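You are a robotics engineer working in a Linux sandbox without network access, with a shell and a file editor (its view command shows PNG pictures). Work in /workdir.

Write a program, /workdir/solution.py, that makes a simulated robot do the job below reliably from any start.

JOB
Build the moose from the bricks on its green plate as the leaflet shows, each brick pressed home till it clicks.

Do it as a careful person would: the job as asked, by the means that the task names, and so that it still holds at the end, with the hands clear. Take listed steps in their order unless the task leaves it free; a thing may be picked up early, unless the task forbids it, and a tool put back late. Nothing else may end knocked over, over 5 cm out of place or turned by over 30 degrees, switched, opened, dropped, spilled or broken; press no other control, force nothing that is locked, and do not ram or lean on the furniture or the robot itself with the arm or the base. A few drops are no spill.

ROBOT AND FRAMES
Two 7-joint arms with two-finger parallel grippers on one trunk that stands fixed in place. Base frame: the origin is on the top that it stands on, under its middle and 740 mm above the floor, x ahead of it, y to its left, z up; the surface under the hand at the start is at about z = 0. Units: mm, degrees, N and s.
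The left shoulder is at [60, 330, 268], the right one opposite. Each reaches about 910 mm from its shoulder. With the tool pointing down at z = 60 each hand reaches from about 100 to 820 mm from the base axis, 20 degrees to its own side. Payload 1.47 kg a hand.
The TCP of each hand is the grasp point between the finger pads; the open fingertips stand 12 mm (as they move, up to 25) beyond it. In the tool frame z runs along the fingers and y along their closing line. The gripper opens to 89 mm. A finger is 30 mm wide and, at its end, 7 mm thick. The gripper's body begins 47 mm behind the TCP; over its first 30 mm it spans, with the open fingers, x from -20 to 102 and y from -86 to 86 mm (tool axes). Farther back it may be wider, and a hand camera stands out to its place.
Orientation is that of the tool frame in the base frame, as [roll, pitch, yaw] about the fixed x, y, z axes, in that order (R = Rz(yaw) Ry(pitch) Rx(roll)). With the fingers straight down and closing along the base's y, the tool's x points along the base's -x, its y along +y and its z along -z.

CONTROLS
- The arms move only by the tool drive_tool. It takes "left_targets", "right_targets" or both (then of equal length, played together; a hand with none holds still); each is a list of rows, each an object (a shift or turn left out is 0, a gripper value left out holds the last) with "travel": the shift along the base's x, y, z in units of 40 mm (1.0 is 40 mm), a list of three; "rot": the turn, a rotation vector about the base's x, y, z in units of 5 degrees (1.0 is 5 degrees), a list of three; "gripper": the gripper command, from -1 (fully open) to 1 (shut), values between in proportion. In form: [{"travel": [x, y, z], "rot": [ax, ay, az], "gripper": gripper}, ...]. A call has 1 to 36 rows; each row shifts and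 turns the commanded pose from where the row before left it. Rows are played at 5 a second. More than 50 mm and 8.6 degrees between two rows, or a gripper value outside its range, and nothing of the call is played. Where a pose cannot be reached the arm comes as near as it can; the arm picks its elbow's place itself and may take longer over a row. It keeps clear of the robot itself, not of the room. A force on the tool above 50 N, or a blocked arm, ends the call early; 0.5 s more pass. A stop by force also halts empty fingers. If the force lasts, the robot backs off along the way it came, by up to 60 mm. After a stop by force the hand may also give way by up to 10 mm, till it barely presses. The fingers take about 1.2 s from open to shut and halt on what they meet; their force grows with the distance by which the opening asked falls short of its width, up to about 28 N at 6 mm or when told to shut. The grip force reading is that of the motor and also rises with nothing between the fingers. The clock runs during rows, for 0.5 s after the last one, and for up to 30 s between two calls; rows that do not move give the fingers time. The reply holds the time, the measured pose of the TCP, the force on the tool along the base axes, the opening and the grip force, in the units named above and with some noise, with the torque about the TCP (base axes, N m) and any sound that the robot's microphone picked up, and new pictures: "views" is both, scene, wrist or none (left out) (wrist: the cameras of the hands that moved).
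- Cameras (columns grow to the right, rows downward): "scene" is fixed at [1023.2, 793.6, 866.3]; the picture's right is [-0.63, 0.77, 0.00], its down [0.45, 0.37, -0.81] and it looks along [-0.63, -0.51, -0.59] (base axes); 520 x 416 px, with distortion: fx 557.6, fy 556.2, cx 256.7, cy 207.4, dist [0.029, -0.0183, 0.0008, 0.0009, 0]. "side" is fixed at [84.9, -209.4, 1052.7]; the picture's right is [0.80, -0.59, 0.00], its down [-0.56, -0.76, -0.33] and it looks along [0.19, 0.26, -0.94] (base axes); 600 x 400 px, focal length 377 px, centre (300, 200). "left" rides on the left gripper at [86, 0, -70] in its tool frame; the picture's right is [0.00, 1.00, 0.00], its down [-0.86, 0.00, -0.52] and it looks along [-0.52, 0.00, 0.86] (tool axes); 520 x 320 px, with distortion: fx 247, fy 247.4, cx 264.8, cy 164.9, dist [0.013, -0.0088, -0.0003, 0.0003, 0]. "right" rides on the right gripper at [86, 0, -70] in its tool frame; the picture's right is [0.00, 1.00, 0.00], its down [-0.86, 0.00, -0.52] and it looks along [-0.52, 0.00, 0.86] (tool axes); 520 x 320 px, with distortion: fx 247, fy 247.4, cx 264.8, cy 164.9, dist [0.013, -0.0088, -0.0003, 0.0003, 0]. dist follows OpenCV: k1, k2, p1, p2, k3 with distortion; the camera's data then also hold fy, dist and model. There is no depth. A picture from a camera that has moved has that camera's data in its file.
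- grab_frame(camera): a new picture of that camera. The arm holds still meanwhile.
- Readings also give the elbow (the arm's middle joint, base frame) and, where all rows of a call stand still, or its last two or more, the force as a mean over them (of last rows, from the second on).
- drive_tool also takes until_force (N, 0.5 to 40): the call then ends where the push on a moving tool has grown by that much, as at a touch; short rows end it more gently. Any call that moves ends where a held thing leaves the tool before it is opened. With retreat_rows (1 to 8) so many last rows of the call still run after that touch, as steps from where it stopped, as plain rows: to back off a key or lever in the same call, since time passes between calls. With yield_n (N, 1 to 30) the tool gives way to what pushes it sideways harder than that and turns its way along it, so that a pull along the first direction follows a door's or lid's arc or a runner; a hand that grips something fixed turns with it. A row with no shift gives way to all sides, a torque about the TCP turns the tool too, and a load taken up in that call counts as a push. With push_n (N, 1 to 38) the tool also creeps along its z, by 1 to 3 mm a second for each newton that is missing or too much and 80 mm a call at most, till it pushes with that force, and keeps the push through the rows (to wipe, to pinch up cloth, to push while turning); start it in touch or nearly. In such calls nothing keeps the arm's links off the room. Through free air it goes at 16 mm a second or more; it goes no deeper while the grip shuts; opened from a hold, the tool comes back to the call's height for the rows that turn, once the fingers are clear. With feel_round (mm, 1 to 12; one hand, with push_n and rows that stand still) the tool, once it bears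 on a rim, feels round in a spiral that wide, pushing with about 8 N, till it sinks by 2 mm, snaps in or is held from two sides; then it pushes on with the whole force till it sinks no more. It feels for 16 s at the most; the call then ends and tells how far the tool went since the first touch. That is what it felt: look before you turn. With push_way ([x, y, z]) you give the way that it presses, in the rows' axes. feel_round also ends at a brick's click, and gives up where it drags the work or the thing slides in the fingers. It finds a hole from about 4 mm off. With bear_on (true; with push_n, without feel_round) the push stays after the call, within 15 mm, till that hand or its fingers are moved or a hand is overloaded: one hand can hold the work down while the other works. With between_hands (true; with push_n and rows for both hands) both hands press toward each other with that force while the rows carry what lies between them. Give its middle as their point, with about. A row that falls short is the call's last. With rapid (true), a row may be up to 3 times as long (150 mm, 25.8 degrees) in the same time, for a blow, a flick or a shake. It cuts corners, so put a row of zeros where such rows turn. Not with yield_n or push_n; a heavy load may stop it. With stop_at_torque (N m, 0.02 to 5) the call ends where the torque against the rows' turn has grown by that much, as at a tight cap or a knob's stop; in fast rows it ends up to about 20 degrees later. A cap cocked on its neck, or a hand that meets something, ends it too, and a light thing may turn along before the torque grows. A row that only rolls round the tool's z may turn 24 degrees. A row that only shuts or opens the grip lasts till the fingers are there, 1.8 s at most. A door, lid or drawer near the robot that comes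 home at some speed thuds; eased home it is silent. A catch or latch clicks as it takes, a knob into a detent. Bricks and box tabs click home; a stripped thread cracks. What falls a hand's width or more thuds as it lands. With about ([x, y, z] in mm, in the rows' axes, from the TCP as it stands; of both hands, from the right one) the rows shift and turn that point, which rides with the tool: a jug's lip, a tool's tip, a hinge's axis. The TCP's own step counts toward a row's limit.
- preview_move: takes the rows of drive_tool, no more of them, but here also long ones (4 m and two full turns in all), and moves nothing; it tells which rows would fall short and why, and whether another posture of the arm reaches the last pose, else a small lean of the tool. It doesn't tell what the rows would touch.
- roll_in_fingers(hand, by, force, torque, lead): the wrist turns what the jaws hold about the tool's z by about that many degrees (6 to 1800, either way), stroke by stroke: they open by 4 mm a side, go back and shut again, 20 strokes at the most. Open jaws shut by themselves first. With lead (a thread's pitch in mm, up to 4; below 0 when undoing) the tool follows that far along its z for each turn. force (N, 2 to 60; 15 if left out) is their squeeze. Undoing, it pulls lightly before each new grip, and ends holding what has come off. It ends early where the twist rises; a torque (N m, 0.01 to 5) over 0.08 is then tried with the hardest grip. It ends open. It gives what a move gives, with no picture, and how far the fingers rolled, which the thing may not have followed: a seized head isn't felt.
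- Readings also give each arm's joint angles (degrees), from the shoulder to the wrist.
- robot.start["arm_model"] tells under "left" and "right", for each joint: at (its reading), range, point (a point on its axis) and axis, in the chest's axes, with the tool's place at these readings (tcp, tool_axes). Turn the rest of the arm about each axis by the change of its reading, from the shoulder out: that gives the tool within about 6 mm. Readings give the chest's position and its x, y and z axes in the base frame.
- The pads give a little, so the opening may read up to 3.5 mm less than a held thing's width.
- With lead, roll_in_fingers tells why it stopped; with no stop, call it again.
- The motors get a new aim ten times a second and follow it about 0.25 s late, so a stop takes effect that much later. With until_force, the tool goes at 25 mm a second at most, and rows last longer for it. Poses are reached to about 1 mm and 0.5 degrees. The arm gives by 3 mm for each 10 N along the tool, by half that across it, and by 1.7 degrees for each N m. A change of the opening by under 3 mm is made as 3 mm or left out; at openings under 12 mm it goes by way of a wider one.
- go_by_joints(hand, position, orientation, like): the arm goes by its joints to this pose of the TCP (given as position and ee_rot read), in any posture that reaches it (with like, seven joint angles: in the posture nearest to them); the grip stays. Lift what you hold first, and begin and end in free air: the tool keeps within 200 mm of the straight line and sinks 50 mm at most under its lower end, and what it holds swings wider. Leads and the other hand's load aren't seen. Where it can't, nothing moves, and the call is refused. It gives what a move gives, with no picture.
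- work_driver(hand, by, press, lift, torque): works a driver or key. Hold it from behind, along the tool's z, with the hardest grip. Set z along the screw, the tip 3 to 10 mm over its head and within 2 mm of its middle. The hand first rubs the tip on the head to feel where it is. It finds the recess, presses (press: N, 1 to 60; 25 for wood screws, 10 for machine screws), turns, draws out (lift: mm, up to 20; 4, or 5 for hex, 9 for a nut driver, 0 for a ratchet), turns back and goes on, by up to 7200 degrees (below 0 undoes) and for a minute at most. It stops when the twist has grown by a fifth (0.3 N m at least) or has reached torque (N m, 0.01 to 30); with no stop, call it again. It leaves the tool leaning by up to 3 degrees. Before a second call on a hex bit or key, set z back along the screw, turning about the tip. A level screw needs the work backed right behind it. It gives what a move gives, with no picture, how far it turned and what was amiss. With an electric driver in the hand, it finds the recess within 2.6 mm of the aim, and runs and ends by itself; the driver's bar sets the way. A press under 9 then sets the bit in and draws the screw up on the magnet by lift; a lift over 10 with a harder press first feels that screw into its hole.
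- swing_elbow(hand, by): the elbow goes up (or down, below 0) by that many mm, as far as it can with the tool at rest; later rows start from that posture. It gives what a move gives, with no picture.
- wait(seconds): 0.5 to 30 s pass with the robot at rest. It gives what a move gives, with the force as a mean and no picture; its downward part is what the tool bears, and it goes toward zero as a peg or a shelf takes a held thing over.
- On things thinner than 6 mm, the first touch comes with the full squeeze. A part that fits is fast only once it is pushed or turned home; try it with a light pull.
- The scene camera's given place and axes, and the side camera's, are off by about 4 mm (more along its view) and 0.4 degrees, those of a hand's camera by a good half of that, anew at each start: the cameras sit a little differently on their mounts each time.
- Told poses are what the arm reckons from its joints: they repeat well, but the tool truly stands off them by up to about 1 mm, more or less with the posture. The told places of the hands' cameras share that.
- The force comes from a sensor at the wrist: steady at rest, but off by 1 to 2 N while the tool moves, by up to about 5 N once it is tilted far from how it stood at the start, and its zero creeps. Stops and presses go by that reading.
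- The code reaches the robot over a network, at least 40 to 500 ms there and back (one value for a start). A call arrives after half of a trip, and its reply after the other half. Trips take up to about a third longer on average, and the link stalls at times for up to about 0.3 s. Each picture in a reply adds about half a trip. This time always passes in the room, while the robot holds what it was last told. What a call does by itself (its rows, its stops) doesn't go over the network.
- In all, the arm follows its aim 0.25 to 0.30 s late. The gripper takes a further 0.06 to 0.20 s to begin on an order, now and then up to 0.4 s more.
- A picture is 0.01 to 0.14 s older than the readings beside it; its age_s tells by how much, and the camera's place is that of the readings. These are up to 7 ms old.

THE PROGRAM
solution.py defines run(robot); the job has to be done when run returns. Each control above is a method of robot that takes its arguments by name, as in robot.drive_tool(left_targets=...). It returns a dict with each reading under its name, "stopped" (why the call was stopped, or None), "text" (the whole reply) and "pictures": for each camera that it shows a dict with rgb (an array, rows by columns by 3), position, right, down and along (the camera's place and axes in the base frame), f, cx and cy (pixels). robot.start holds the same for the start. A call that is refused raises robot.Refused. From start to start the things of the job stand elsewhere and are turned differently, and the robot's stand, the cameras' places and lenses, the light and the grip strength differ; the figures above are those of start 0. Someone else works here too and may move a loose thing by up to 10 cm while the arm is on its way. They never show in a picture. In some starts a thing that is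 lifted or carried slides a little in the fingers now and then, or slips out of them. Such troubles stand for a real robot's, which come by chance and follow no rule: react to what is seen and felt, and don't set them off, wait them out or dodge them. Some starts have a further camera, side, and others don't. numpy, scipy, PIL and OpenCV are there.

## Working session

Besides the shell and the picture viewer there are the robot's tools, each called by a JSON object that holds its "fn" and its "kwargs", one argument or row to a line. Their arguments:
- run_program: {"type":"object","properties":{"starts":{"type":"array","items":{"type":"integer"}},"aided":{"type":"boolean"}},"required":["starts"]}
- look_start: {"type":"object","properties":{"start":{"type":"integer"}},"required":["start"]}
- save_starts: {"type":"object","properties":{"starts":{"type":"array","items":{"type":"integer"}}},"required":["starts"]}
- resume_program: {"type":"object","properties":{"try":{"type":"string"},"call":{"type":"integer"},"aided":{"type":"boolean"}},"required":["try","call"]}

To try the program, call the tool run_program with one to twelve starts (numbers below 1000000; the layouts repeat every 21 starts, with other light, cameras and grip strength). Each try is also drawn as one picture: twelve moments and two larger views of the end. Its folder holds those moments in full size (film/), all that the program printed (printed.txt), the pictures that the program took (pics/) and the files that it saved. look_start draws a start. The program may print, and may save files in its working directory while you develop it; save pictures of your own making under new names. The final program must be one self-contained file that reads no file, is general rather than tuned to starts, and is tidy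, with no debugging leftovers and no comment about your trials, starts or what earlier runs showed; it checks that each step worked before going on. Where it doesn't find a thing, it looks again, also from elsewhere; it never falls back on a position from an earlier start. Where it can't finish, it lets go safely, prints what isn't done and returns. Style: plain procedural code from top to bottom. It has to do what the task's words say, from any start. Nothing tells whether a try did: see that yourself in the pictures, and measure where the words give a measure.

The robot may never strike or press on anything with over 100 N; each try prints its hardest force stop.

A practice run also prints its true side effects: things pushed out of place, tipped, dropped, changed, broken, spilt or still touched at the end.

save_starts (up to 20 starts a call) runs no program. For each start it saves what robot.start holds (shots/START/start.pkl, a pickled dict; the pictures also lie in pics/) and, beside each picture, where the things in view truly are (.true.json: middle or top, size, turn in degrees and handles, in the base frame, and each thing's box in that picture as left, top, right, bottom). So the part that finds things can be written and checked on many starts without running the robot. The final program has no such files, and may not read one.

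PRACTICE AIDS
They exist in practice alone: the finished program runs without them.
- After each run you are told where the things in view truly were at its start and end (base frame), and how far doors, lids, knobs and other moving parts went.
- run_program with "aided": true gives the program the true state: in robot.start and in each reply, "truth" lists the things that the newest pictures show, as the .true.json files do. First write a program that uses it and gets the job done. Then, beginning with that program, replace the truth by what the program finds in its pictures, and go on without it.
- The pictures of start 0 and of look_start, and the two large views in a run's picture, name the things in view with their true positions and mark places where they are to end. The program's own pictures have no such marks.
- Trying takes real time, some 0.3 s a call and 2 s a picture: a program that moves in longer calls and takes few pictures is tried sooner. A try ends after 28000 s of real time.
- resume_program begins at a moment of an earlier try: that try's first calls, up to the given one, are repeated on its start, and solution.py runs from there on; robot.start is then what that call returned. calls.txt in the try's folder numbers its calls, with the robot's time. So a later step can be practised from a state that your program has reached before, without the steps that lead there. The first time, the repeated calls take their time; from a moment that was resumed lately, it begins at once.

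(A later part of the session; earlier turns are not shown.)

View /workdir/w/a.png

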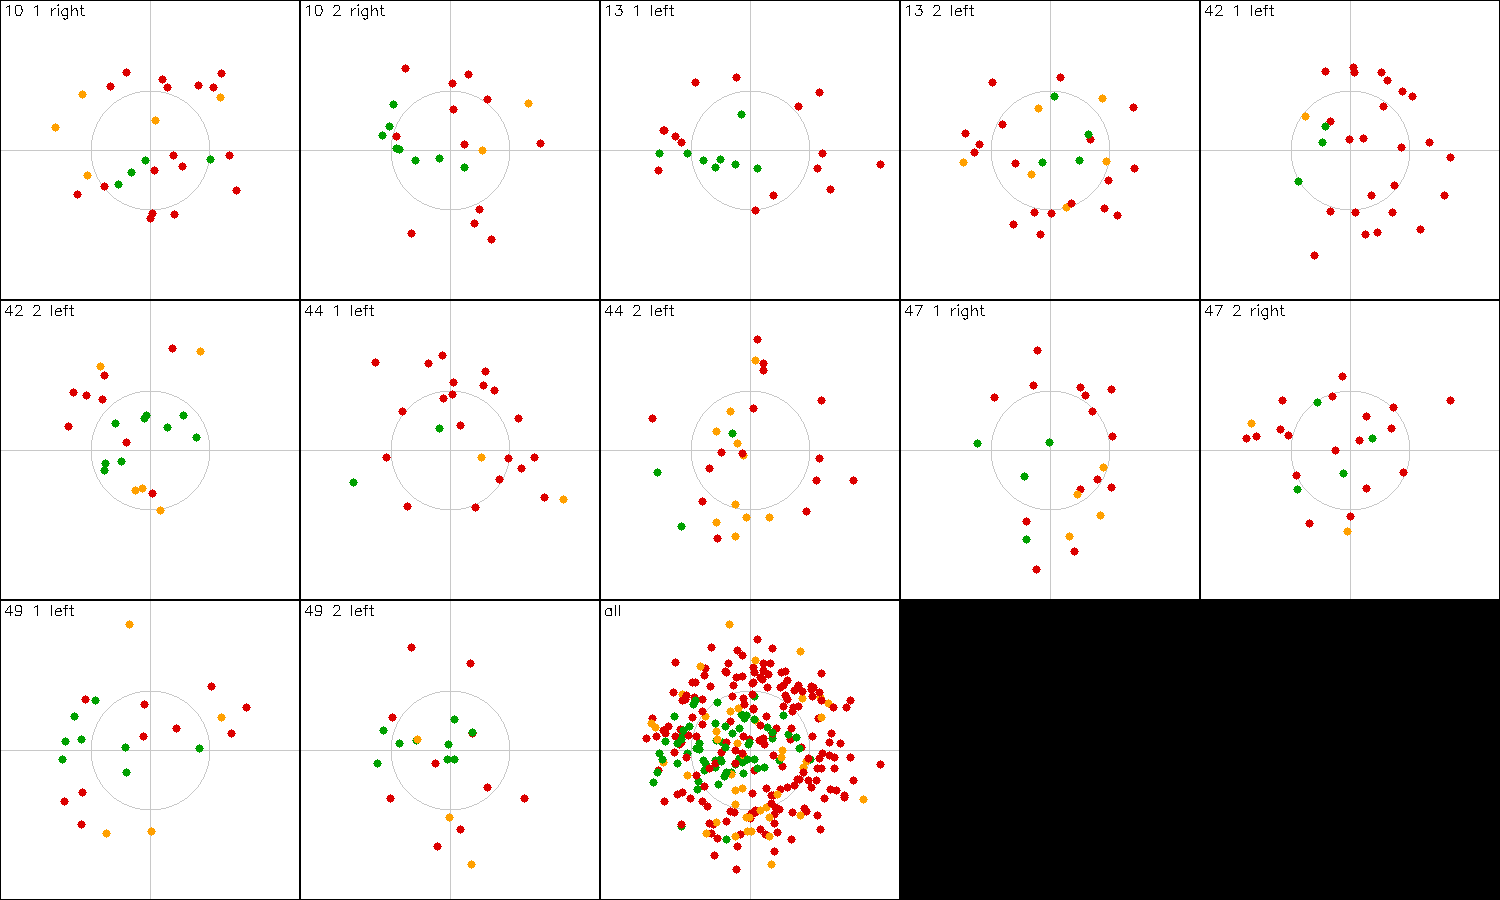

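```bash
cd /workdir/w && wc -l vis.py mot.py main.py hook.py exp.py && cat vis.py
```

```text
  661 vis.py
  258 mot.py
  743 main.py
   39 hook.py
   42 exp.py
 1743 total
from itertools import product

import cv2
import numpy as np
from scipy import fft
from scipy.optimize import linear_sum_assignment
from scipy.spatial.transform import Rotation

# Sizes of the bricks and of the mat, in mm.
PITCH, HIGH, THIN, PLAY = 16.0, 19.2, 6.4, 0.1
STUD_HIGH, STUD_R, HOLE_R, LIP, WALL = 4.2, 4.75, 3.0, 3.5, 2.0
MAT = 9.0

# The leaflet in its order: colour, shape, middle in stud columns and rows of the plate, height above the plate, turn.
LEAFLET = [
    ('grey', '2x2', 1.5, 1.5, 0, 0), ('grey', '2x2', 5.5, 1.5, 0, 0), ('white', '2x2', 8.5, 4.5, 0, 0),
    ('brown', '2x2', 1.5, 1.5, HIGH, 0), ('brown', '2x2', 5.5, 1.5, HIGH, 0), ('white', '2x2', 8.5, 4.5, HIGH, 0),
    ('brown', '2x6', 3.5, 1.5, 2 * HIGH, 0), ('yellow', '2x2', 8.5, 4.5, 2 * HIGH, 0),
    ('brown', '2x3', 2, 1.5, 3 * HIGH, 0), ('brown', '2x4', 5.5, 1.5, 3 * HIGH, 0),
    ('brown', 'slope', 3.5, 1.5, 4 * HIGH, 180), ('brown', '2x4', 6.5, 1.5, 4 * HIGH, 0),
    ('brown', '2x2', 5.5, 1.5, 5 * HIGH, 0), ('black', 'long slope', 8, 1.5, 5 * HIGH, 0),
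    ('beige', 'flat', 5.5, 1.5, 6 * HIGH, 90),
    ('beige', 'slope', 5.5, -0.5, 6 * HIGH + THIN, 90), ('beige', 'slope', 5.5, 3.5, 6 * HIGH + THIN, -90),
    ('beige', 'round', 6, -1, 7 * HIGH + THIN, 0), ('beige', 'round', 6, 4, 7 * HIGH + THIN, 0),
]
ANTLERS = LEAFLET[-4:]
COLOURS = {'grey': (148, 150, 138), 'white': (248, 253, 223), 'brown': (110, 68, 18), 'yellow': (236, 170, 22),
           'beige': (228, 205, 132), 'black': (40, 31, 16), 'mat': (120, 170, 150), 'wood': (238, 205, 130)}

X, Y, Z = np.eye(3)
SIDE = {'left': 1, 'right': -1}
AREA, CELL = ((-160, -760), (620, 760)), 4
OUTER, INNER, LIMB = 0, 1, 2

DOWN = np.diag([-1.0, 1, -1])
OPEN, WRIST, SHOULDER, REST, LOW, FAR = 88.7, 200, (60, 330), (230, 620, 280), 76, 30
LOOK, LIFT, HOVER = 70, 40, 30
RETRIES = [(0, 0), (0, 0), (0, 0), (0.8, 0), (-0.8, 0), (0, 0.8), (0, -0.8)]
SURVEY = [(330, 520, 90), (330, 330, 90), (310, 160, 90), (400, 140, 10), (410, 150, 180), (410, 470, 180), (270, 530, 180),
          (100, 570, 180), (330, 520, -90), (330, 320, -90), (300, 120, -120), (270, 140, 180), (120, 130, 180), (120, 150, 135)]
CALIBRATION = [(-130, 100), (-45, 140), (45, 100), (130, 140)]
NAMES = sorted({piece[1] for piece in LEAFLET})

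MOUNT = {hand: np.eye(4) for hand in SIDE}
AIM, NOW, SCENE = {}, {}, {}


# ---------------------------------------------------------------- geometry

def turn(vector):
    return Rotation.from_rotvec(vector, degrees=True).as_matrix()


def turn_of(matrix):
    return Rotation.from_matrix(matrix).as_rotvec(degrees=True)


def pose(place=(0, 0, 0), rotation=np.eye(3)):
    frame = np.eye(4)
    frame[:3, :3], frame[:3, 3] = rotation, place
    return frame


def inverse(frame):
    return pose(-frame[:3, 3] @ frame[:3, :3], frame[:3, :3].T)


def apply(frame, points):
    return points @ frame[:3, :3].T + frame[:3, 3]


def backed(frame, by):
    return frame @ pose(-Z * by)


def raised(frame, by):
    return pose(Z * by) @ frame


def nudged(frame, step):
    return pose(frame[:3, 3] + step[:3], turn(step[3:]) @ frame[:3, :3])


def difference(frame, other):
    return np.r_[frame[:3, 3] - other[:3, 3], turn_of(frame[:3, :3] @ other[:3, :3].T)]


def unit(vectors):
    return vectors / (np.linalg.norm(vectors, axis=-1, keepdims=True) + 1e-9)


def angle_between(first, second):
    return np.degrees(np.arccos(np.clip(unit(first) @ unit(second), -1, 1)))


def grid_points(low, high, step, z):
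    xs, ys = np.meshgrid(np.arange(low[0], high[0], step), np.arange(low[1], high[1], step), indexing='ij')
    return np.dstack([xs, ys, np.full(xs.shape, z)]).astype(float)


def box(frame, low, high):
    low, high = np.array(low, float), np.array(high, float)
    return frame @ pose((low + high) / 2), (high - low) / 2


def rod(start, end, radius):
    axis = unit(end - start)
    across = unit(np.cross(axis, X if abs(axis[0]) < 0.9 else Y))
    frame = pose(start, np.c_[across, np.cross(axis, across), axis])
    return box(frame, (-radius, -radius, 0), (radius, radius, np.linalg.norm(end - start)))


def first_hit(eye, rays, boxes):
    """Where each ray first enters a box, in lengths of that ray."""
    nearest = np.full(len(rays), np.inf)
    for frame, half in boxes:
        origin = (eye - frame[:3, 3]) @ frame[:3, :3]
        slope = 1 / (frame[:3, :3].T @ rays.T + 1e-12)
        middle, spread = -origin[:, None] * slope, half[:, None] * np.abs(slope)
        enter, leave = (middle - spread).max(0), (middle + spread).min(0)
        nearest = np.where((enter < leave) & (enter > 0), np.minimum(nearest, enter), nearest)
    return nearest


# ---------------------------------------------------------------- shapes
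# An edge point is a row: place, direction, the normals of its two faces, its kind, its weight,
# the response that chance would give it, and whether it belongs to the body.

def line_edge(start, end, first, second, traits):
    count = max(1, round(np.linalg.norm(end - start) / 2.5))
    return [np.r_[start + (end - start) * (k + 0.5) / count, unit(end - start), first, second, traits] for k in range(count)]


def ring_edge(middle, radius, face, outward, traits):
    spokes = turn(np.outer(np.linspace(0, 360, round(2.5 * radius), endpoint=False), Z)) @ X
    return [np.r_[middle + radius * spoke, np.cross(Z, spoke), face, outward * spoke, traits] for spoke in spokes]


def barrel_edges(middle, radius, height):
    edges = []
    for angle in range(0, 360, 15):
        foot = middle + radius * turn(Z * angle) @ X
        edges += line_edge(foot, foot + Z * height, turn(Z * (angle - 7.5)) @ X, turn(Z * (angle + 7.5)) @ X, (LIMB, 1, 0, 1))
    return edges


def make_shape(long, wide, height, sloped=False):
    """A piece with its origin in the middle of its underside; a slope falls toward x."""
    a, b = long * PITCH / 2 - PLAY, wide * PITCH / 2 - PLAY
    body, faint = (OUTER, 1, 0.03, 1), (OUTER, 0.7, 0.3, 1)
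    far_end = [(a, LIP), (PITCH - a, height)] if sloped else [(a, height)]
    profile = np.array([(x, 0, z) for x, z in [(-a, 0), (a, 0), *far_end, (-a, height)]])
    edges = []
    if long == 1:
        edges += ring_edge(Z * height, a, Z, 1, body) + ring_edge(Z * 0, a, -Z, 1, body) + ring_edge(Z * 0, STUD_R, -Z, 0, body)
        edges += barrel_edges(Z * 0, a, height) + barrel_edges(Z * height, STUD_R, STUD_HIGH)
    else:
        following = np.roll(profile, -1, 0)
        normals = unit(np.cross(Y, profile - following)) * -1
        for k, corner in enumerate(profile):
            edges += line_edge(corner - b * Y, corner + b * Y, normals[k - 1], normals[k], faint if sloped and k in (2, 3) else body)
            for side in (-Y, Y):
                edges += line_edge(corner + b * side, following[k] + b * side, normals[k], side, body)
    studs = np.array([((i - (long - 1) / 2) * PITCH, (j - (wide - 1) / 2) * PITCH, height)
                      for i in range(1 if sloped else long) for j in range(wide)])
    for foot in studs:
        edges += ring_edge(foot + Z * STUD_HIGH, STUD_R, Z, 1, (OUTER, 0.3, 0.2, 0))
        edges += ring_edge(foot + Z * STUD_HIGH, HOLE_R, Z, 0, (OUTER, 0.7, 0.25, 0))
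        edges += ring_edge(foot, STUD_R, Z, 1, (INNER, 0.5, 0.3, 0))
    hull = np.array([(x, y, z) for x, _, z in profile for y in (-b, b)] + list(studs + Z * STUD_HIGH))
    return {'edges': np.array(edges), 'studs': studs, 'hull': hull, 'half': np.array([a, b, height / 2]), 'height': height, 'sloped': sloped, 'long': long,
            'radius': a if long == 1 else np.hypot(a, b), 'repeat': 360 if sloped else 0 if long == 1 else 90 if long == wide else 180}


SHAPES = {'2x2': make_shape(2, 2, HIGH), '2x3': make_shape(3, 2, HIGH), '2x4': make_shape(4, 2, HIGH), '2x6': make_shape(6, 2, HIGH),
          'flat': make_shape(6, 2, THIN), 'slope': make_shape(2, 2, HIGH, True), 'long slope': make_shape(3, 2, HIGH, True),
          'round': make_shape(1, 1, HIGH), 'plate': make_shape(10, 6, THIN)}


def corners(shape):
    a, b, h = shape['half']
    return np.array([(x, y, z) for x in (-a, a) for y in (-b, b) for z in (0, 2 * h)])


def middle_of(shape, frame):
    return apply(frame, Z * shape['height'] / 2)


def footprint(shape, frame, points):
    """How far points lie outside a piece, seen from above."""
    hull = cv2.convexHull(apply(frame, corners(shape))[:, :2].astype(np.float32))[:, 0]
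    sides = unit(np.roll(hull, -1, 0) - hull) @ [[0, -1], [1, 0]]
    return ((points[..., None, :2] - hull) * sides).sum(-1).max(-1)


def resting(shape, rotation, place, ground):
    return pose(np.r_[place[:2] - rotation[:2, 2] * shape['height'] / 2, ground - (shape['hull'] @ rotation[2]).min()], rotation)


def finger_reach(width):
    return np.interp(width, [0, 16, 32, 40, 50, 70, 89], [24.3, 25.3, 24.7, 24.0, 22.8, 18.6, 12.1])


def hand_boxes(tool, width):
    """The gripper as boxes: first the two fingers, then their links, the body and the camera."""
    tip, inner = finger_reach(width), width / 2
    sides = [tool, tool @ pose(rotation=turn(Z * 180))]
    boxes = [box(side, (-15, inner, tip - 30), (15, inner + 8, tip)) for side in sides]
    boxes += [box(side, (-15, inner, tip - 60), (15, inner + 16, tip - 25)) for side in sides]
    boxes += [box(side, (-18, inner, tip - 100), (18, inner + 42, tip - 55)) for side in sides]
    return boxes + [box(tool, (-24, -52, -80), (24, 52, -47)), box(tool, (-40, -52, -230), (40, 52, -80)),
                    box(tool, (-58, -18, -115), (-30, 18, -72)), box(tool, (35, -22, -125), (108, 22, -58))]


def drum(frame, radius, low, high):
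    """An upright cylinder as four boxes."""
    return [box(frame @ pose(rotation=turn(Z * yaw)), (-0.93 * radius, -0.39 * radius, low), (0.93 * radius, 0.39 * radius, high))
            for yaw in (0, 45, 90, 135)]


def stand_boxes():
    boxes = drum(pose(), 51, 0, 45) + [box(pose(), (-115, -28, 40), (70, 28, 97)), rod(Z * 90, np.array([-150, 0, 620.0]), 20)]
    for side in SIDE.values():
        foot = pose((SHOULDER[0], SHOULDER[1] * side, 0))
        boxes += drum(foot, 53, 0, 330) + drum(foot, 65, 0, 11) + [box(foot, (-100, -40, 0), (0, 40, 60))]
    return boxes


STAND = stand_boxes()


# ---------------------------------------------------------------- pictures

def make_view(picture, hand, tool):
    """A hand camera's picture without distortion, with its edges."""
    f, cx, cy = picture['f'], picture['cx'], picture['cy']
    size = picture['rgb'].shape[1::-1]
    lens = np.array([[f, 0, cx], [0, picture.get('fy', f), cy], [0, 0, 1]])
    maps = cv2.initUndistortRectifyMap(lens, np.array(picture.get('dist', np.zeros(5)), float), None,
                                       np.array([[f, 0, cx], [0, f, cy], [0, 0, 1]]), size, cv2.CV_32FC1)
    rgb = cv2.remap(picture['rgb'].astype(np.float32), *maps, cv2.INTER_CUBIC, borderMode=cv2.BORDER_REPLICATE).clip(0, 255)
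    smooth, level = cv2.GaussianBlur(rgb, (0, 0), 0.6), cv2.GaussianBlur(rgb, (0, 0), 2.5) + 14
    gx, gy = (cv2.Scharr(smooth, -1, *way) / 32 / level for way in ((1, 0), (0, 1)))
    tensor = np.dstack([(gx * gx).mean(2), (gx * gy).mean(2), (gy * gy).mean(2)])
    dimness = (level ** -2).mean(2)
    grain = np.percentile((tensor[..., 0] + tensor[..., 2]) / dimness, 20)
    tensor /= (0.022 ** 2 + 4 * grain * dimness)[..., None]
    field = np.dstack([tensor[..., 0] - tensor[..., 2], 2 * tensor[..., 1]]) / (tensor[..., :1] + tensor[..., 2:] + 1)
    axes = Rotation.from_matrix(np.c_[picture['right'], picture['down'], picture['along']]).as_matrix()
    return {'hand': hand, 'tool': tool, 'told': pose(picture['position'], axes), 'f': f, 'centre': np.array([cx, cy]),
            'rgb': rgb.astype(np.uint8), 'tensor': tensor.astype(np.float16), 'field': field.astype(np.float16),
            'depth': np.full(rgb.shape[:2], 1e4, np.float16)}


def screened(view, boxes):
    """The view with what lies behind these boxes counted as unseen."""
    eye, size = camera(view), view['depth'].shape
    rows, columns = np.mgrid[1:size[0]:2, 1:size[1]:2]
    rays = np.c_[(np.c_[columns.ravel(), rows.ravel()] - view['centre']) / view['f'], np.ones(rows.size)] @ eye[:3, :3].T
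    depth = first_hit(eye[:3, 3], rays, boxes).reshape(rows.shape).clip(0, 1e4).astype(np.float32)
    depth = cv2.resize(cv2.erode(depth, np.ones((5, 5))), size[::-1], interpolation=cv2.INTER_NEAREST)
    return dict(view, depth=np.minimum(view['depth'], depth).astype(np.float16))


def camera(view):
    return view['told'] @ MOUNT[view['hand']]


def project(view, points):
    """Pixels and depths of points, and whether the camera sees them."""
    frame = camera(view)
    local = (points - frame[:3, 3]) @ frame[:3, :3]
    depth = np.maximum(local[..., 2], 1e-3)
    pixels = view['centre'] + view['f'] * local[..., :2] / depth[..., None]
    rows, columns = view['depth'].shape
    inside = (np.abs(pixels - [columns / 2, rows / 2]) < [columns / 2 - 4, rows / 2 - 4]).all(-1)
    at = np.where(inside[..., None], pixels, 0).astype(int)
    return pixels, depth, inside & (depth < view['depth'][at[..., 1], at[..., 0]])


def sample(image, pixels, blur=0.0):
    grid = np.clip(pixels, 0, np.array(image.shape[1::-1]) - 1).reshape(len(pixels), -1, 2)
    low, high = (grid.min((0, 1)) - 3 * blur).clip(0).astype(int), (grid.max((0, 1)) + 3 * blur).astype(int) + 2
    patch = image[low[1]:high[1], low[0]:high[0]].astype(np.float32)
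    if blur:
        patch = cv2.GaussianBlur(patch, (0, 0), blur)
    values = cv2.remap(patch, (grid - low).astype(np.float32), None, cv2.INTER_LINEAR, borderMode=cv2.BORDER_REPLICATE)
    return values.reshape(pixels.shape[:-1] + image.shape[2:])


def best_views(views, place, most=5, radius=18):
    """The views that show a place nearest, most fully and in the best light."""
    ring = place + radius * np.array([[0, 0, 0], X, Y, -X, -Y])
    rated = []
    for k, view in enumerate(views):
        pixels, _, seen = project(view, ring)
        if seen.mean() > 0.5:
            light = min(sample(view['rgb'], pixels).mean() + 5, 50)
            rated.append((-seen.mean() ** 2 * light ** 0.5 / np.linalg.norm(camera(view)[:3, 3] - place), k))
    return [views[k] for _, k in sorted(rated)[:most]]


# ---------------------------------------------------------------- fitting shapes to pictures

def facing(edges, eye):
    """Which edge points show from an eye, and which of them lie on the outline."""
    sight = eye[..., None, :] - edges[:, :3]
    first, second = (sight * edges[:, 6:9]).sum(-1) > 0, (sight * edges[:, 9:12]).sum(-1) > 0
    return np.choose(edges[:, 12].astype(int), [first | second, first & second, first ^ second]), first ^ second


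def outline(view, edges, frame, boxes=()):
    """The edge points that a view shows: places, pixels, normals, pixels per mm, weights and chance responses."""
    eye = camera(view)[:3, 3]
    shows, rim = facing(edges, apply(inverse(frame), eye))
< truncated lines 323-382 >
...fness = start, both @ np.diag(1 / np.array(freedom, float) ** 2) @ both.T
    for reach in reaches:
        slopes, offsets, weights = map(np.concatenate, zip(*[edge_equations(view, edges, frame, reach, boxes(frame)) for view in views]))
        slopes = slopes @ about(frame)
        weighted = slopes.T * weights / 2
        frame = nudged(frame, np.linalg.solve(weighted @ slopes + stiffness, weighted @ offsets - stiffness @ difference(frame, start)))
    return frame


def search(views, shape, frames, shift, step=1.5):
    """The best of these poses of a shape when each may slide level by up to shift, with its score."""
    edges, frames = shape['edges'], np.array(frames)
    middle = middle_of(shape, frames[0]) + Z * 0.3 * shape['height']
    size = fft.next_fast_len(int(2 * (shape['radius'] + shift + 14) / step))
    low = middle[:2] - size * step / 2
    points = edges[:, :3] @ frames[:, :3, :3].transpose(0, 2, 1) + frames[:, None, :3, 3]
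    tangents = edges[:, 3:6] @ frames[:, :3, :3].transpose(0, 2, 1)
    spectrum, norm = 0, 1e-6
    for view in views:
        eye = camera(view)[:3, 3]
        pixels, depth, seen = project(view, grid_points(low, low + (size - 0.5) * step, step, middle[2]))
        scale = view['f'] / max(depth[size // 2, size // 2], 60)
        field = sample(view['field'], pixels, 0.6 * step * scale) * seen[..., None]
        along = (project(view, points + tangents * 0.5)[0] - project(view, points)[0]) @ [1, 1j] * 2 / scale
        weights = edges[:, 13] * np.abs(along).clip(0, 1.2) * facing(edges, ((eye - frames[:, :3, 3])[:, None] @ frames[:, :3, :3])[:, 0])[0]
        cast = eye + (points - eye) * ((middle[2] - eye[2]) / (points[..., 2:] - eye[2]))
        cells = np.rint((cast[..., :2] - low) / step).astype(int) % size
        templates = np.zeros((len(frames), size, size), np.complex64)
        np.add.at(templates, (np.arange(len(frames))[:, None], cells[..., 0], cells[..., 1]),
                  (-weights * np.exp(2j * np.angle(along))).astype(np.complex64))
        spectrum = spectrum + fft.fft2(templates, overwrite_x=True).conj() * fft.fft2(field[..., 0] + 1j * field[..., 1])
        norm = norm + weights.sum(1)
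    slides = np.arange(-int(shift / step), int(shift / step) + 1)
    scores = fft.ifft2(spectrum, overwrite_x=True).real[:, slides[:, None], slides] / np.sqrt(norm)[:, None, None]
    k, i, j = np.unravel_index(scores.argmax(), scores.shape)
    return scores[k, i, j], pose((slides[i] * step, slides[j] * step, 0)) @ frames[k]


def calibrate(views, frame):
    """Fit the mounts of both hand cameras and the plate's pose to views of the plate."""
    edges = SHAPES['plate']['edges']
    mounts = np.concatenate([difference(MOUNT[hand], pose()) for hand in SIDE])
    stiffness = np.r_[[1e-3] * 6, np.tile([1 / 5, 1 / 5, 1 / 16, 12, 12, 12], 2)]
    for reach in (7, 7, 5, 4, 3, 3, 2, 2, 1.5, 1, 1, 0.7):
        normal, pull = np.diag(stiffness), -stiffness * np.r_[np.zeros(6), mounts]
        for view in views:
            slopes, offsets, weights = edge_equations(view, edges[edges[:, 15] > 0] if reach > 2.5 else edges, frame, reach)
            eye, first = camera(view), 6 if view['hand'] == 'left' else 12
            full = np.zeros((len(slopes), 18))
            full[:, :6] = slopes @ about(frame)
            full[:, first:first + 6] = -slopes @ about(eye) @ np.kron(np.eye(2), eye[:3, :3])
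            weighted = full.T * weights * 20 / (weights.sum() + 20)
            normal, pull = normal + weighted @ full, pull + weighted @ offsets
        step = np.linalg.solve(normal, pull)
        frame, mounts = nudged(frame, step[:6]), mounts + step[6:]
        MOUNT.update(left=nudged(pose(), mounts[:6]), right=nudged(pose(), mounts[6:]))
    return frame


# ---------------------------------------------------------------- finding things

def chart(views, measure, z):
    """Each view's measure on the cells of the work area, and how well the view sees each cell."""
    points = grid_points(*AREA, CELL, z)
    values, weights = [], []
    for view in views:
        pixels, _, seen = project(view, points)
        values.append(sample(measure(view), pixels))
        weights.append((seen * (250 / np.linalg.norm(points - camera(view)[:3, 3], axis=-1)) ** 3).astype(np.float32))
    return np.array(values), np.array(weights)


def mosaic(views):
    colours, weights = chart(views, lambda view: cv2.GaussianBlur(view['rgb'], (0, 0), 1.2), MAT)
    weights = weights * (colours.mean(-1) + 5)
    return cv2.split(np.einsum('vxyc,vxy->xyc', colours, weights) / (weights.sum(0)[..., None] + 0.1))


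def cornerness(view):
    tensor = view['tensor'].astype(np.float32)
    tensor /= tensor[..., :1] + tensor[..., 2:] + 10
    xx, xy, yy = cv2.split(cv2.GaussianBlur(tensor, (0, 0), 5))
    return xx + yy - np.hypot(xx - yy, 2 * xy)


def clutter(views):
    """How much the views agree that something with corners lies on each cell."""
    values, weights = chart(views, cornerness, 20)
    mean = np.exp((np.log(values + 0.02) * weights).sum(0) / (weights.sum(0) + 1e-6)) * (weights.sum(0) > 0.1)
    return cv2.GaussianBlur(mean, (0, 0), 1.5)


def peak(values):
    return np.r_[AREA[0] + CELL * np.array(np.unravel_index(values.argmax(), values.shape)), 0.0]


def find_mat(views):
    red, green, _ = mosaic(views)
    mask = cv2.morphologyEx((green > 1.08 * red).astype(np.uint8), cv2.MORPH_OPEN, np.ones((3, 3)))
    count, labels, stats, _ = cv2.connectedComponentsWithStats(mask)
    if count < 2:
        return None
    mask = labels == 1 + stats[1:, cv2.CC_STAT_AREA].argmax()
    mask &= (mask.sum(1) > 0.45 * mask.sum(1).max())[:, None] & (mask.sum(0) > 0.45 * mask.sum(0).max())
    middle, sides, angle = cv2.minAreaRect(np.argwhere(mask).astype(np.float32) * CELL)
    return pose(np.r_[np.add(middle, AREA[0]), 0], turn(Z * angle)), np.array(sides) / 2 + 3


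def off_mat(mat, points):
    """How far points lie outside the mat (below 0: inside)."""
    frame, half = mat
    return (np.abs(apply(inverse(frame), points)[..., :2]) - half).max(-1)


def find_plate(views):
    red, green, blue = mosaic(views)
    place = peak(cv2.blur((green - np.maximum(red, blue)).clip(0, None), (24, 24)))
    shape = SHAPES['plate']
    return search(best_views(views, place, 4, 60), shape, [resting(shape, turn(Z * yaw), place, MAT - 2) for yaw in range(0, 180, 3)], 50, 2.5)[1]


def stances(shape, place, mat):
    """The poses in which a piece may rest around a place, in groups of one tilt and height."""
    frame, half = mat
    radius, gap, local = shape['radius'], off_mat(mat, place), apply(inverse(frame), place)
    bases = [(np.eye(3), shape['repeat'])] + [(turn(Y * 90), 360)] * (shape['long'] == 1)
    groups = []
    for base, repeat in bases:
        spins = turn(np.outer(np.linspace(0, repeat, max(1, round(repeat * max(radius, 18) / 260)), endpoint=False), Z)) @ base
        for ground in [0.0] * int(gap > -10) + [MAT] * int(gap < radius):
            groups.append([resting(shape, spin, place, ground) for spin in spins])
        for axis in (0, 1):
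            if max(gap, abs(abs(local[axis]) - half[axis])) < radius + 10:
                hinge = np.cross(Z, frame[:3, axis] * np.sign(local[axis]))
                groups += [[resting(shape, turn(hinge * tilt) @ spin, place, 0) for spin in spins] for tilt in (11, 23)]
    return groups


def grounded(shape, frame, mat):
    """A piece's pose set flat on the mat or the table, or None if it leans or lies on something else."""
    middle, axis = middle_of(shape, frame), np.abs(frame[2, :3]).argmax()
    up = frame[:3, axis] * np.sign(frame[2, axis])
    flat = resting(shape, turn(unit(np.cross(up, Z)) * angle_between(up, Z)) @ frame[:3, :3], middle, 0)
    height, gap = middle[2] - middle_of(shape, flat)[2], off_mat(mat, middle)
    at_edge = abs(gap) < shape['radius'] + 5
    ground = MAT * (height > MAT / 2 if at_edge else gap < 0)
    return raised(flat, ground) if angle_between(up, Z) < (4 if at_edge else 8) and abs(height - ground) < 5 else None


def tint(views, shape, frame, mat):
    """A piece's colour in the light that the ground around it shows, as logarithms."""
    a, b, h = shape['half']
    if shape['sloped']:
        spots = [(x, y, np.interp(x, [PITCH - a, a], [HIGH, LIP])) for x in (20 - a, a - 6) for y in (-9, 0, 9)]
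    elif shape['long'] == 1:
        spots = [(x, y, 2 * h) for x in (-4.4, 4.4) for y in (-4.4, 4.4)]
    else:
        spots = [(x, y, 2 * h) for x in np.arange(PITCH - a, a - 8, PITCH) for y in (-12, 0, 12)] + [(4 - a, 0, 2 * h), (a - 4, 0, 2 * h)]
    spots = apply(frame, np.array(spots))
    around = grid_points(frame[:2, 3] - a - 30, frame[:2, 3] + a + 30, 5, 0).reshape(-1, 3)
    gap, side = footprint(shape, frame, around), off_mat(mat, around)
    near = (gap > 6) & (gap < 18) & (np.abs(side) > 8)
    around, on_mat = around[near], side[near] < 0
    around[:, 2] = MAT * on_mat
    ground = np.log(np.where(on_mat[:, None], COLOURS['mat'], COLOURS['wood']))
    values, weights = [], []
    for view in views:
        eye = camera(view)[:3, 3]
        pixels, _, seen = project(view, spots)
        beside, _, free = project(view, around)
        free &= first_hit(eye, around - eye, [box(frame, (-a - 2, -b - 2, 0), (a + 2, b + 2, 2 * h + 6))]) > 1
        if seen.sum() > 2 and free.sum() > 5:
            light = np.log(sample(view['rgb'], beside[free]) + 4) - ground[free]
            values.append(np.median(np.log(sample(view['rgb'], pixels[seen]) + 4), 0) - np.median(light, 0))
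            weights.append(np.exp(2 * min(np.percentile(light.mean(1), 20), -0.3)))
    if not values:
        return None
    return np.percentile(values, 40, axis=0, weights=weights, method='inverted_cdf')


def colour_gap(shade, colour):
    if shade is None:
        return 0.5
    gap = shade - np.log(COLOURS[colour])
    return np.hypot(1.5 * gap[:2].mean(), 0.6 * (gap[0] - gap[2]))


def guesses(views, place, mat, names):
    """Shapes and poses that might explain what lies at a place."""
    views = best_views(views, place * [1, 1, 0] + Z * 18)
    if not views:
        return []
    rough = [(*search(views[:4], SHAPES[name], group, SHAPES[name]['half'][0] + 6), name)
             for name in names for group in stances(SHAPES[name], place, mat)]
    rough.sort(key=lambda item: -item[0])
    found = []
    for k, (score, start, name) in enumerate(rough):
        if score < 0.45 * rough[0][0] * (name != 'round') or sum(other[2] == name for other in rough[:k]) >= 3:
            continue
        shape = SHAPES[name]
        level = abs(off_mat(mat, start[:3, 3])) > shape['radius'] + 5
        for start in [start] + [start @ pose(Z * HIGH, turn(Y * 180))] * int(name == 'round' and start[2, 2] < 0.5):
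            frame = refine(views, shape['edges'], start, [5, 5, 1, 0.3, 0.3, 10] if level else [5, 5, 3, 6, 6, 10], (2.5, 2, 1.5, 1, 1))
            score, mean = evidence(views, shape['edges'], frame)
            if mean > 0.06 and clear_of_stand(apply(frame, corners(shape) * 0.7)).all():
                flat = grounded(shape, frame, mat)
                found.append({'shape': name, 'pose': frame if flat is None else flat, 'score': score, 'mean': mean})
    return found


def clear_of_stand(points):
    """Whether points lie beside the feet of the arms and the trunk."""
    x, y = points[..., 0], np.abs(points[..., 1])
    return (np.hypot(x - SHOULDER[0], y - SHOULDER[1]) > 62) & (np.hypot(x, y) > 50) & ((np.abs(x - 5) > 55) | (np.abs(y - SHOULDER[1]) > 45))


def settle(pool, known):
    """The best guesses that don't overlap, each with the other shapes that it might have."""
    things = []
    for guess in sorted(pool, key=lambda item: -item['score']):
        if any(overlap(guess, other) for other in known):
            continue
        rivals = [thing for thing in things if overlap(guess, thing)]
        if not rivals:
            things.append(dict(guess, options={guess['shape']: guess}))
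        elif len(rivals) == 1:
            rivals[0]['options'].setdefault(guess['shape'], guess)
    return things


def overlap(first, second):
    if np.linalg.norm(first['pose'][:2, 3] - second['pose'][:2, 3]) > SHAPES[first['shape']]['radius'] + SHAPES[second['shape']]['radius'] + 20:
        return False

    def inside(one, other):
        spots = np.array([(x, y, 1) for x in np.linspace(-0.85, 0.85, 7) for y in (-0.8, 0, 0.8)]) * SHAPES[one['shape']]['half']
        return (footprint(SHAPES[other['shape']], other['pose'], apply(one['pose'], spots)) < -2).any()
    return inside(first, second) or inside(second, first)


def find_things(views, mat, known, names, region, tries):
    """Things in a region of the chart that aren't among the known ones, the clearest first."""
    cells = grid_points(*AREA, CELL, 0)
    busy = clutter(views) * region
    pool, things, tried = [], [], []
    for _ in range(tries):
        clear = [thing for thing in things if thing['mean'] > 0.2]
        left = busy * np.all([footprint(SHAPES[thing['shape']], thing['pose'], cells) > 15 for thing in known + clear], 0)
        middles = [middle_of(SHAPES[thing['shape']], thing['pose']) * [1, 1, 0] for thing in clear]
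        untried = [middle for middle in middles if np.linalg.norm(tried - middle, axis=1).min() > 20]
        if not untried and left.max() < 0.08:
            break
        place = untried[0] if untried else peak(left)
        tried.append(place)
        busy[np.linalg.norm(cells - place, axis=-1) < 22] = 0
        pool += guesses(views, place, mat, names)
        things = settle(pool, known)
    for thing in things:
        shape = SHAPES[thing['shape']]
        thing['tint'] = tint(best_views(views, middle_of(shape, thing['pose']), 7), shape, thing['pose'], mat)
    return things


def likeness(thing, colour, name):
    """How well a thing passes for a piece of the leaflet; below 0 it doesn't."""
    if name not in thing['options']:
        return -1
    option = thing['options'][name]
    return 2 * option['score'] / thing['score'] - 1.9 + 1.8 * min(option['mean'] / 0.25, 1) - min(colour_gap(thing['tint'], colour), 1.2)


def match_up(things, wanted):
    """For each wanted piece the thing that is taken for it, or None."""
    merit = np.array([[likeness(thing, *piece[:2]) for thing in things] + [0.0] * len(wanted) for piece in wanted], ndmin=2)
    return [things[k] if k < len(things) else None for k in linear_sum_assignment(-merit)[1]]


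def mat_ends(mat):
    """How far ahead of the robot the mat begins and ends."""
    ahead = apply(mat[0], np.array([(x, y, 0) for x in (-1, 1) for y in (-1, 1)]) * np.r_[mat[1], 0])[:, 0]
    return ahead.min(), ahead.max()


def work_region(mat):
    cells, (near, far) = grid_points(*AREA, CELL, 0), mat_ends(mat)
    region = (cells[..., 0] > near - 260) & (cells[..., 0] < far - 19) & (np.abs(cells[..., 1] - mat[0][1, 3]) < 520)
    return region & (cv2.erode(clear_of_stand(cells).astype(np.uint8), np.ones((7, 7))) > 0)
```

```bash
cd /workdir/w && sed -n 318,386p vis.py
```

```text
    pixels, depth, seen = project(view, points)
    seen &= first_hit(eye, points - eye, boxes) > 0.999
    scale = view['f'] / depth
    along = (project(view, points + 0.5 * edges[:, 3:6] @ frame[:3, :3].T)[0] - pixels) * 2 / scale[:, None]
    weights = edges[:, 13] * np.linalg.norm(along, axis=1).clip(0, 1.2)
    chance = edges[:, 14] + 0.3 * rim * edges[:, 15]
    return [values[seen] for values in (points, pixels, unit(along) @ [[0, 1], [-1, 0]], scale, weights, chance)]


def edge_strength(tensor, normals):
    nx, ny = normals[..., 0], normals[..., 1]
    return np.maximum(tensor[..., 0] * nx * nx + 2 * tensor[..., 1] * nx * ny + tensor[..., 2] * ny * ny, 0)


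def evidence(views, edges, frame, boxes=()):
    """By how much the views' edges agree with a pose beyond chance: as a sum for each view, and as a mean."""
    total, weight = 0, 1e-6
    for view in views:
        _, pixels, normals, _, weights, chance = outline(view, edges, frame, boxes)
        if len(pixels):
            tensor = sample(view['tensor'], pixels)
            energy = tensor[:, 0] + tensor[:, 2]
            total += ((2 * edge_strength(tensor, normals) - energy) / (energy + 1) - chance) @ weights
            weight += weights.sum()
    return total / max(len(views), 1), total / weight


def edge_equations(view, edges, frame, reach, boxes=()):
    """For each edge point: how a twist moves it across itself, how far off the picture's edge lies, and a weight."""
    points, pixels, normals, scale, weights, _ = outline(view, edges, frame, boxes)
    if len(points) < 10:
        return np.zeros((0, 6)), np.zeros(0), np.zeros(0)
    window = np.maximum(reach * scale, 1.0)
    steps = np.arange(-int(2 * window.max()) - 1, int(2 * window.max()) + 1.1)
    tensor = sample(view['tensor'], pixels[:, None] + steps[:, None] * normals[:, None])
    across, energy = edge_strength(tensor, normals[:, None]), tensor[..., 0] + tensor[..., 2]
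    quality = np.maximum(2 * across - energy, 0) / (energy + 2.5)
    size = np.sqrt(across)
    before, here, after = size[:, :-2], size[:, 1:-1], size[:, 2:]
    offset = steps[1:-1] + np.clip(0.5 * (after - before) / np.maximum(2 * here - before - after, 1e-6), -0.5, 0.5)
    merit = ((here >= before) & (here > after)) * quality[:, 1:-1] * np.exp(-0.5 * (offset / window[:, None]) ** 2)
    best = np.arange(len(points)), merit.argmax(1)
    push = np.c_[normals, -((pixels - view['centre']) * normals).sum(1) / view['f']] @ camera(view)[:3, :3].T * scale[:, None]
    return np.c_[push, np.cross(points, push)], offset[best], weights * merit[best] ** 2 / (merit.sum(1) + 1e-6)


def about(frame):
    """Turns a small motion about a frame's origin (mm, degrees) into a twist about the base's origin."""
    twist = np.eye(6)
    twist[:3, 3:] = np.cross(np.eye(3), frame[:3, 3])
    twist[:, 3:] *= np.pi / 180
    return twist


def refine(views, edges, start, freedom, reaches=(2.5, 2, 1.5, 1, 1, 0.7), boxes=lambda frame: (), axes=np.eye(3)):
    """Draw a pose onto the views' edges; freedom tells how far it may shift along and turn about the axes."""
    both = np.kron(np.eye(2), axes)
    frame, stiffness = start, both @ np.diag(1 / np.array(freedom, float) ** 2) @ both.T
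    for reach in reaches:
        slopes, offsets, weights = map(np.concatenate, zip(*[edge_equations(view, edges, frame, reach, boxes(frame)) for view in views]))
        slopes = slopes @ about(frame)
        weighted = slopes.T * weights / 2
        frame = nudged(frame, np.linalg.solve(weighted @ slopes + stiffness, weighted @ offsets - stiffness @ difference(frame, start)))
    return frame


def search(views, shape, frames, shift, step=1.5):
    """The best of these poses of a shape when each may slide level by up to shift, with its score."""
    edges, frames = shape['edges'], np.array(frames)
```

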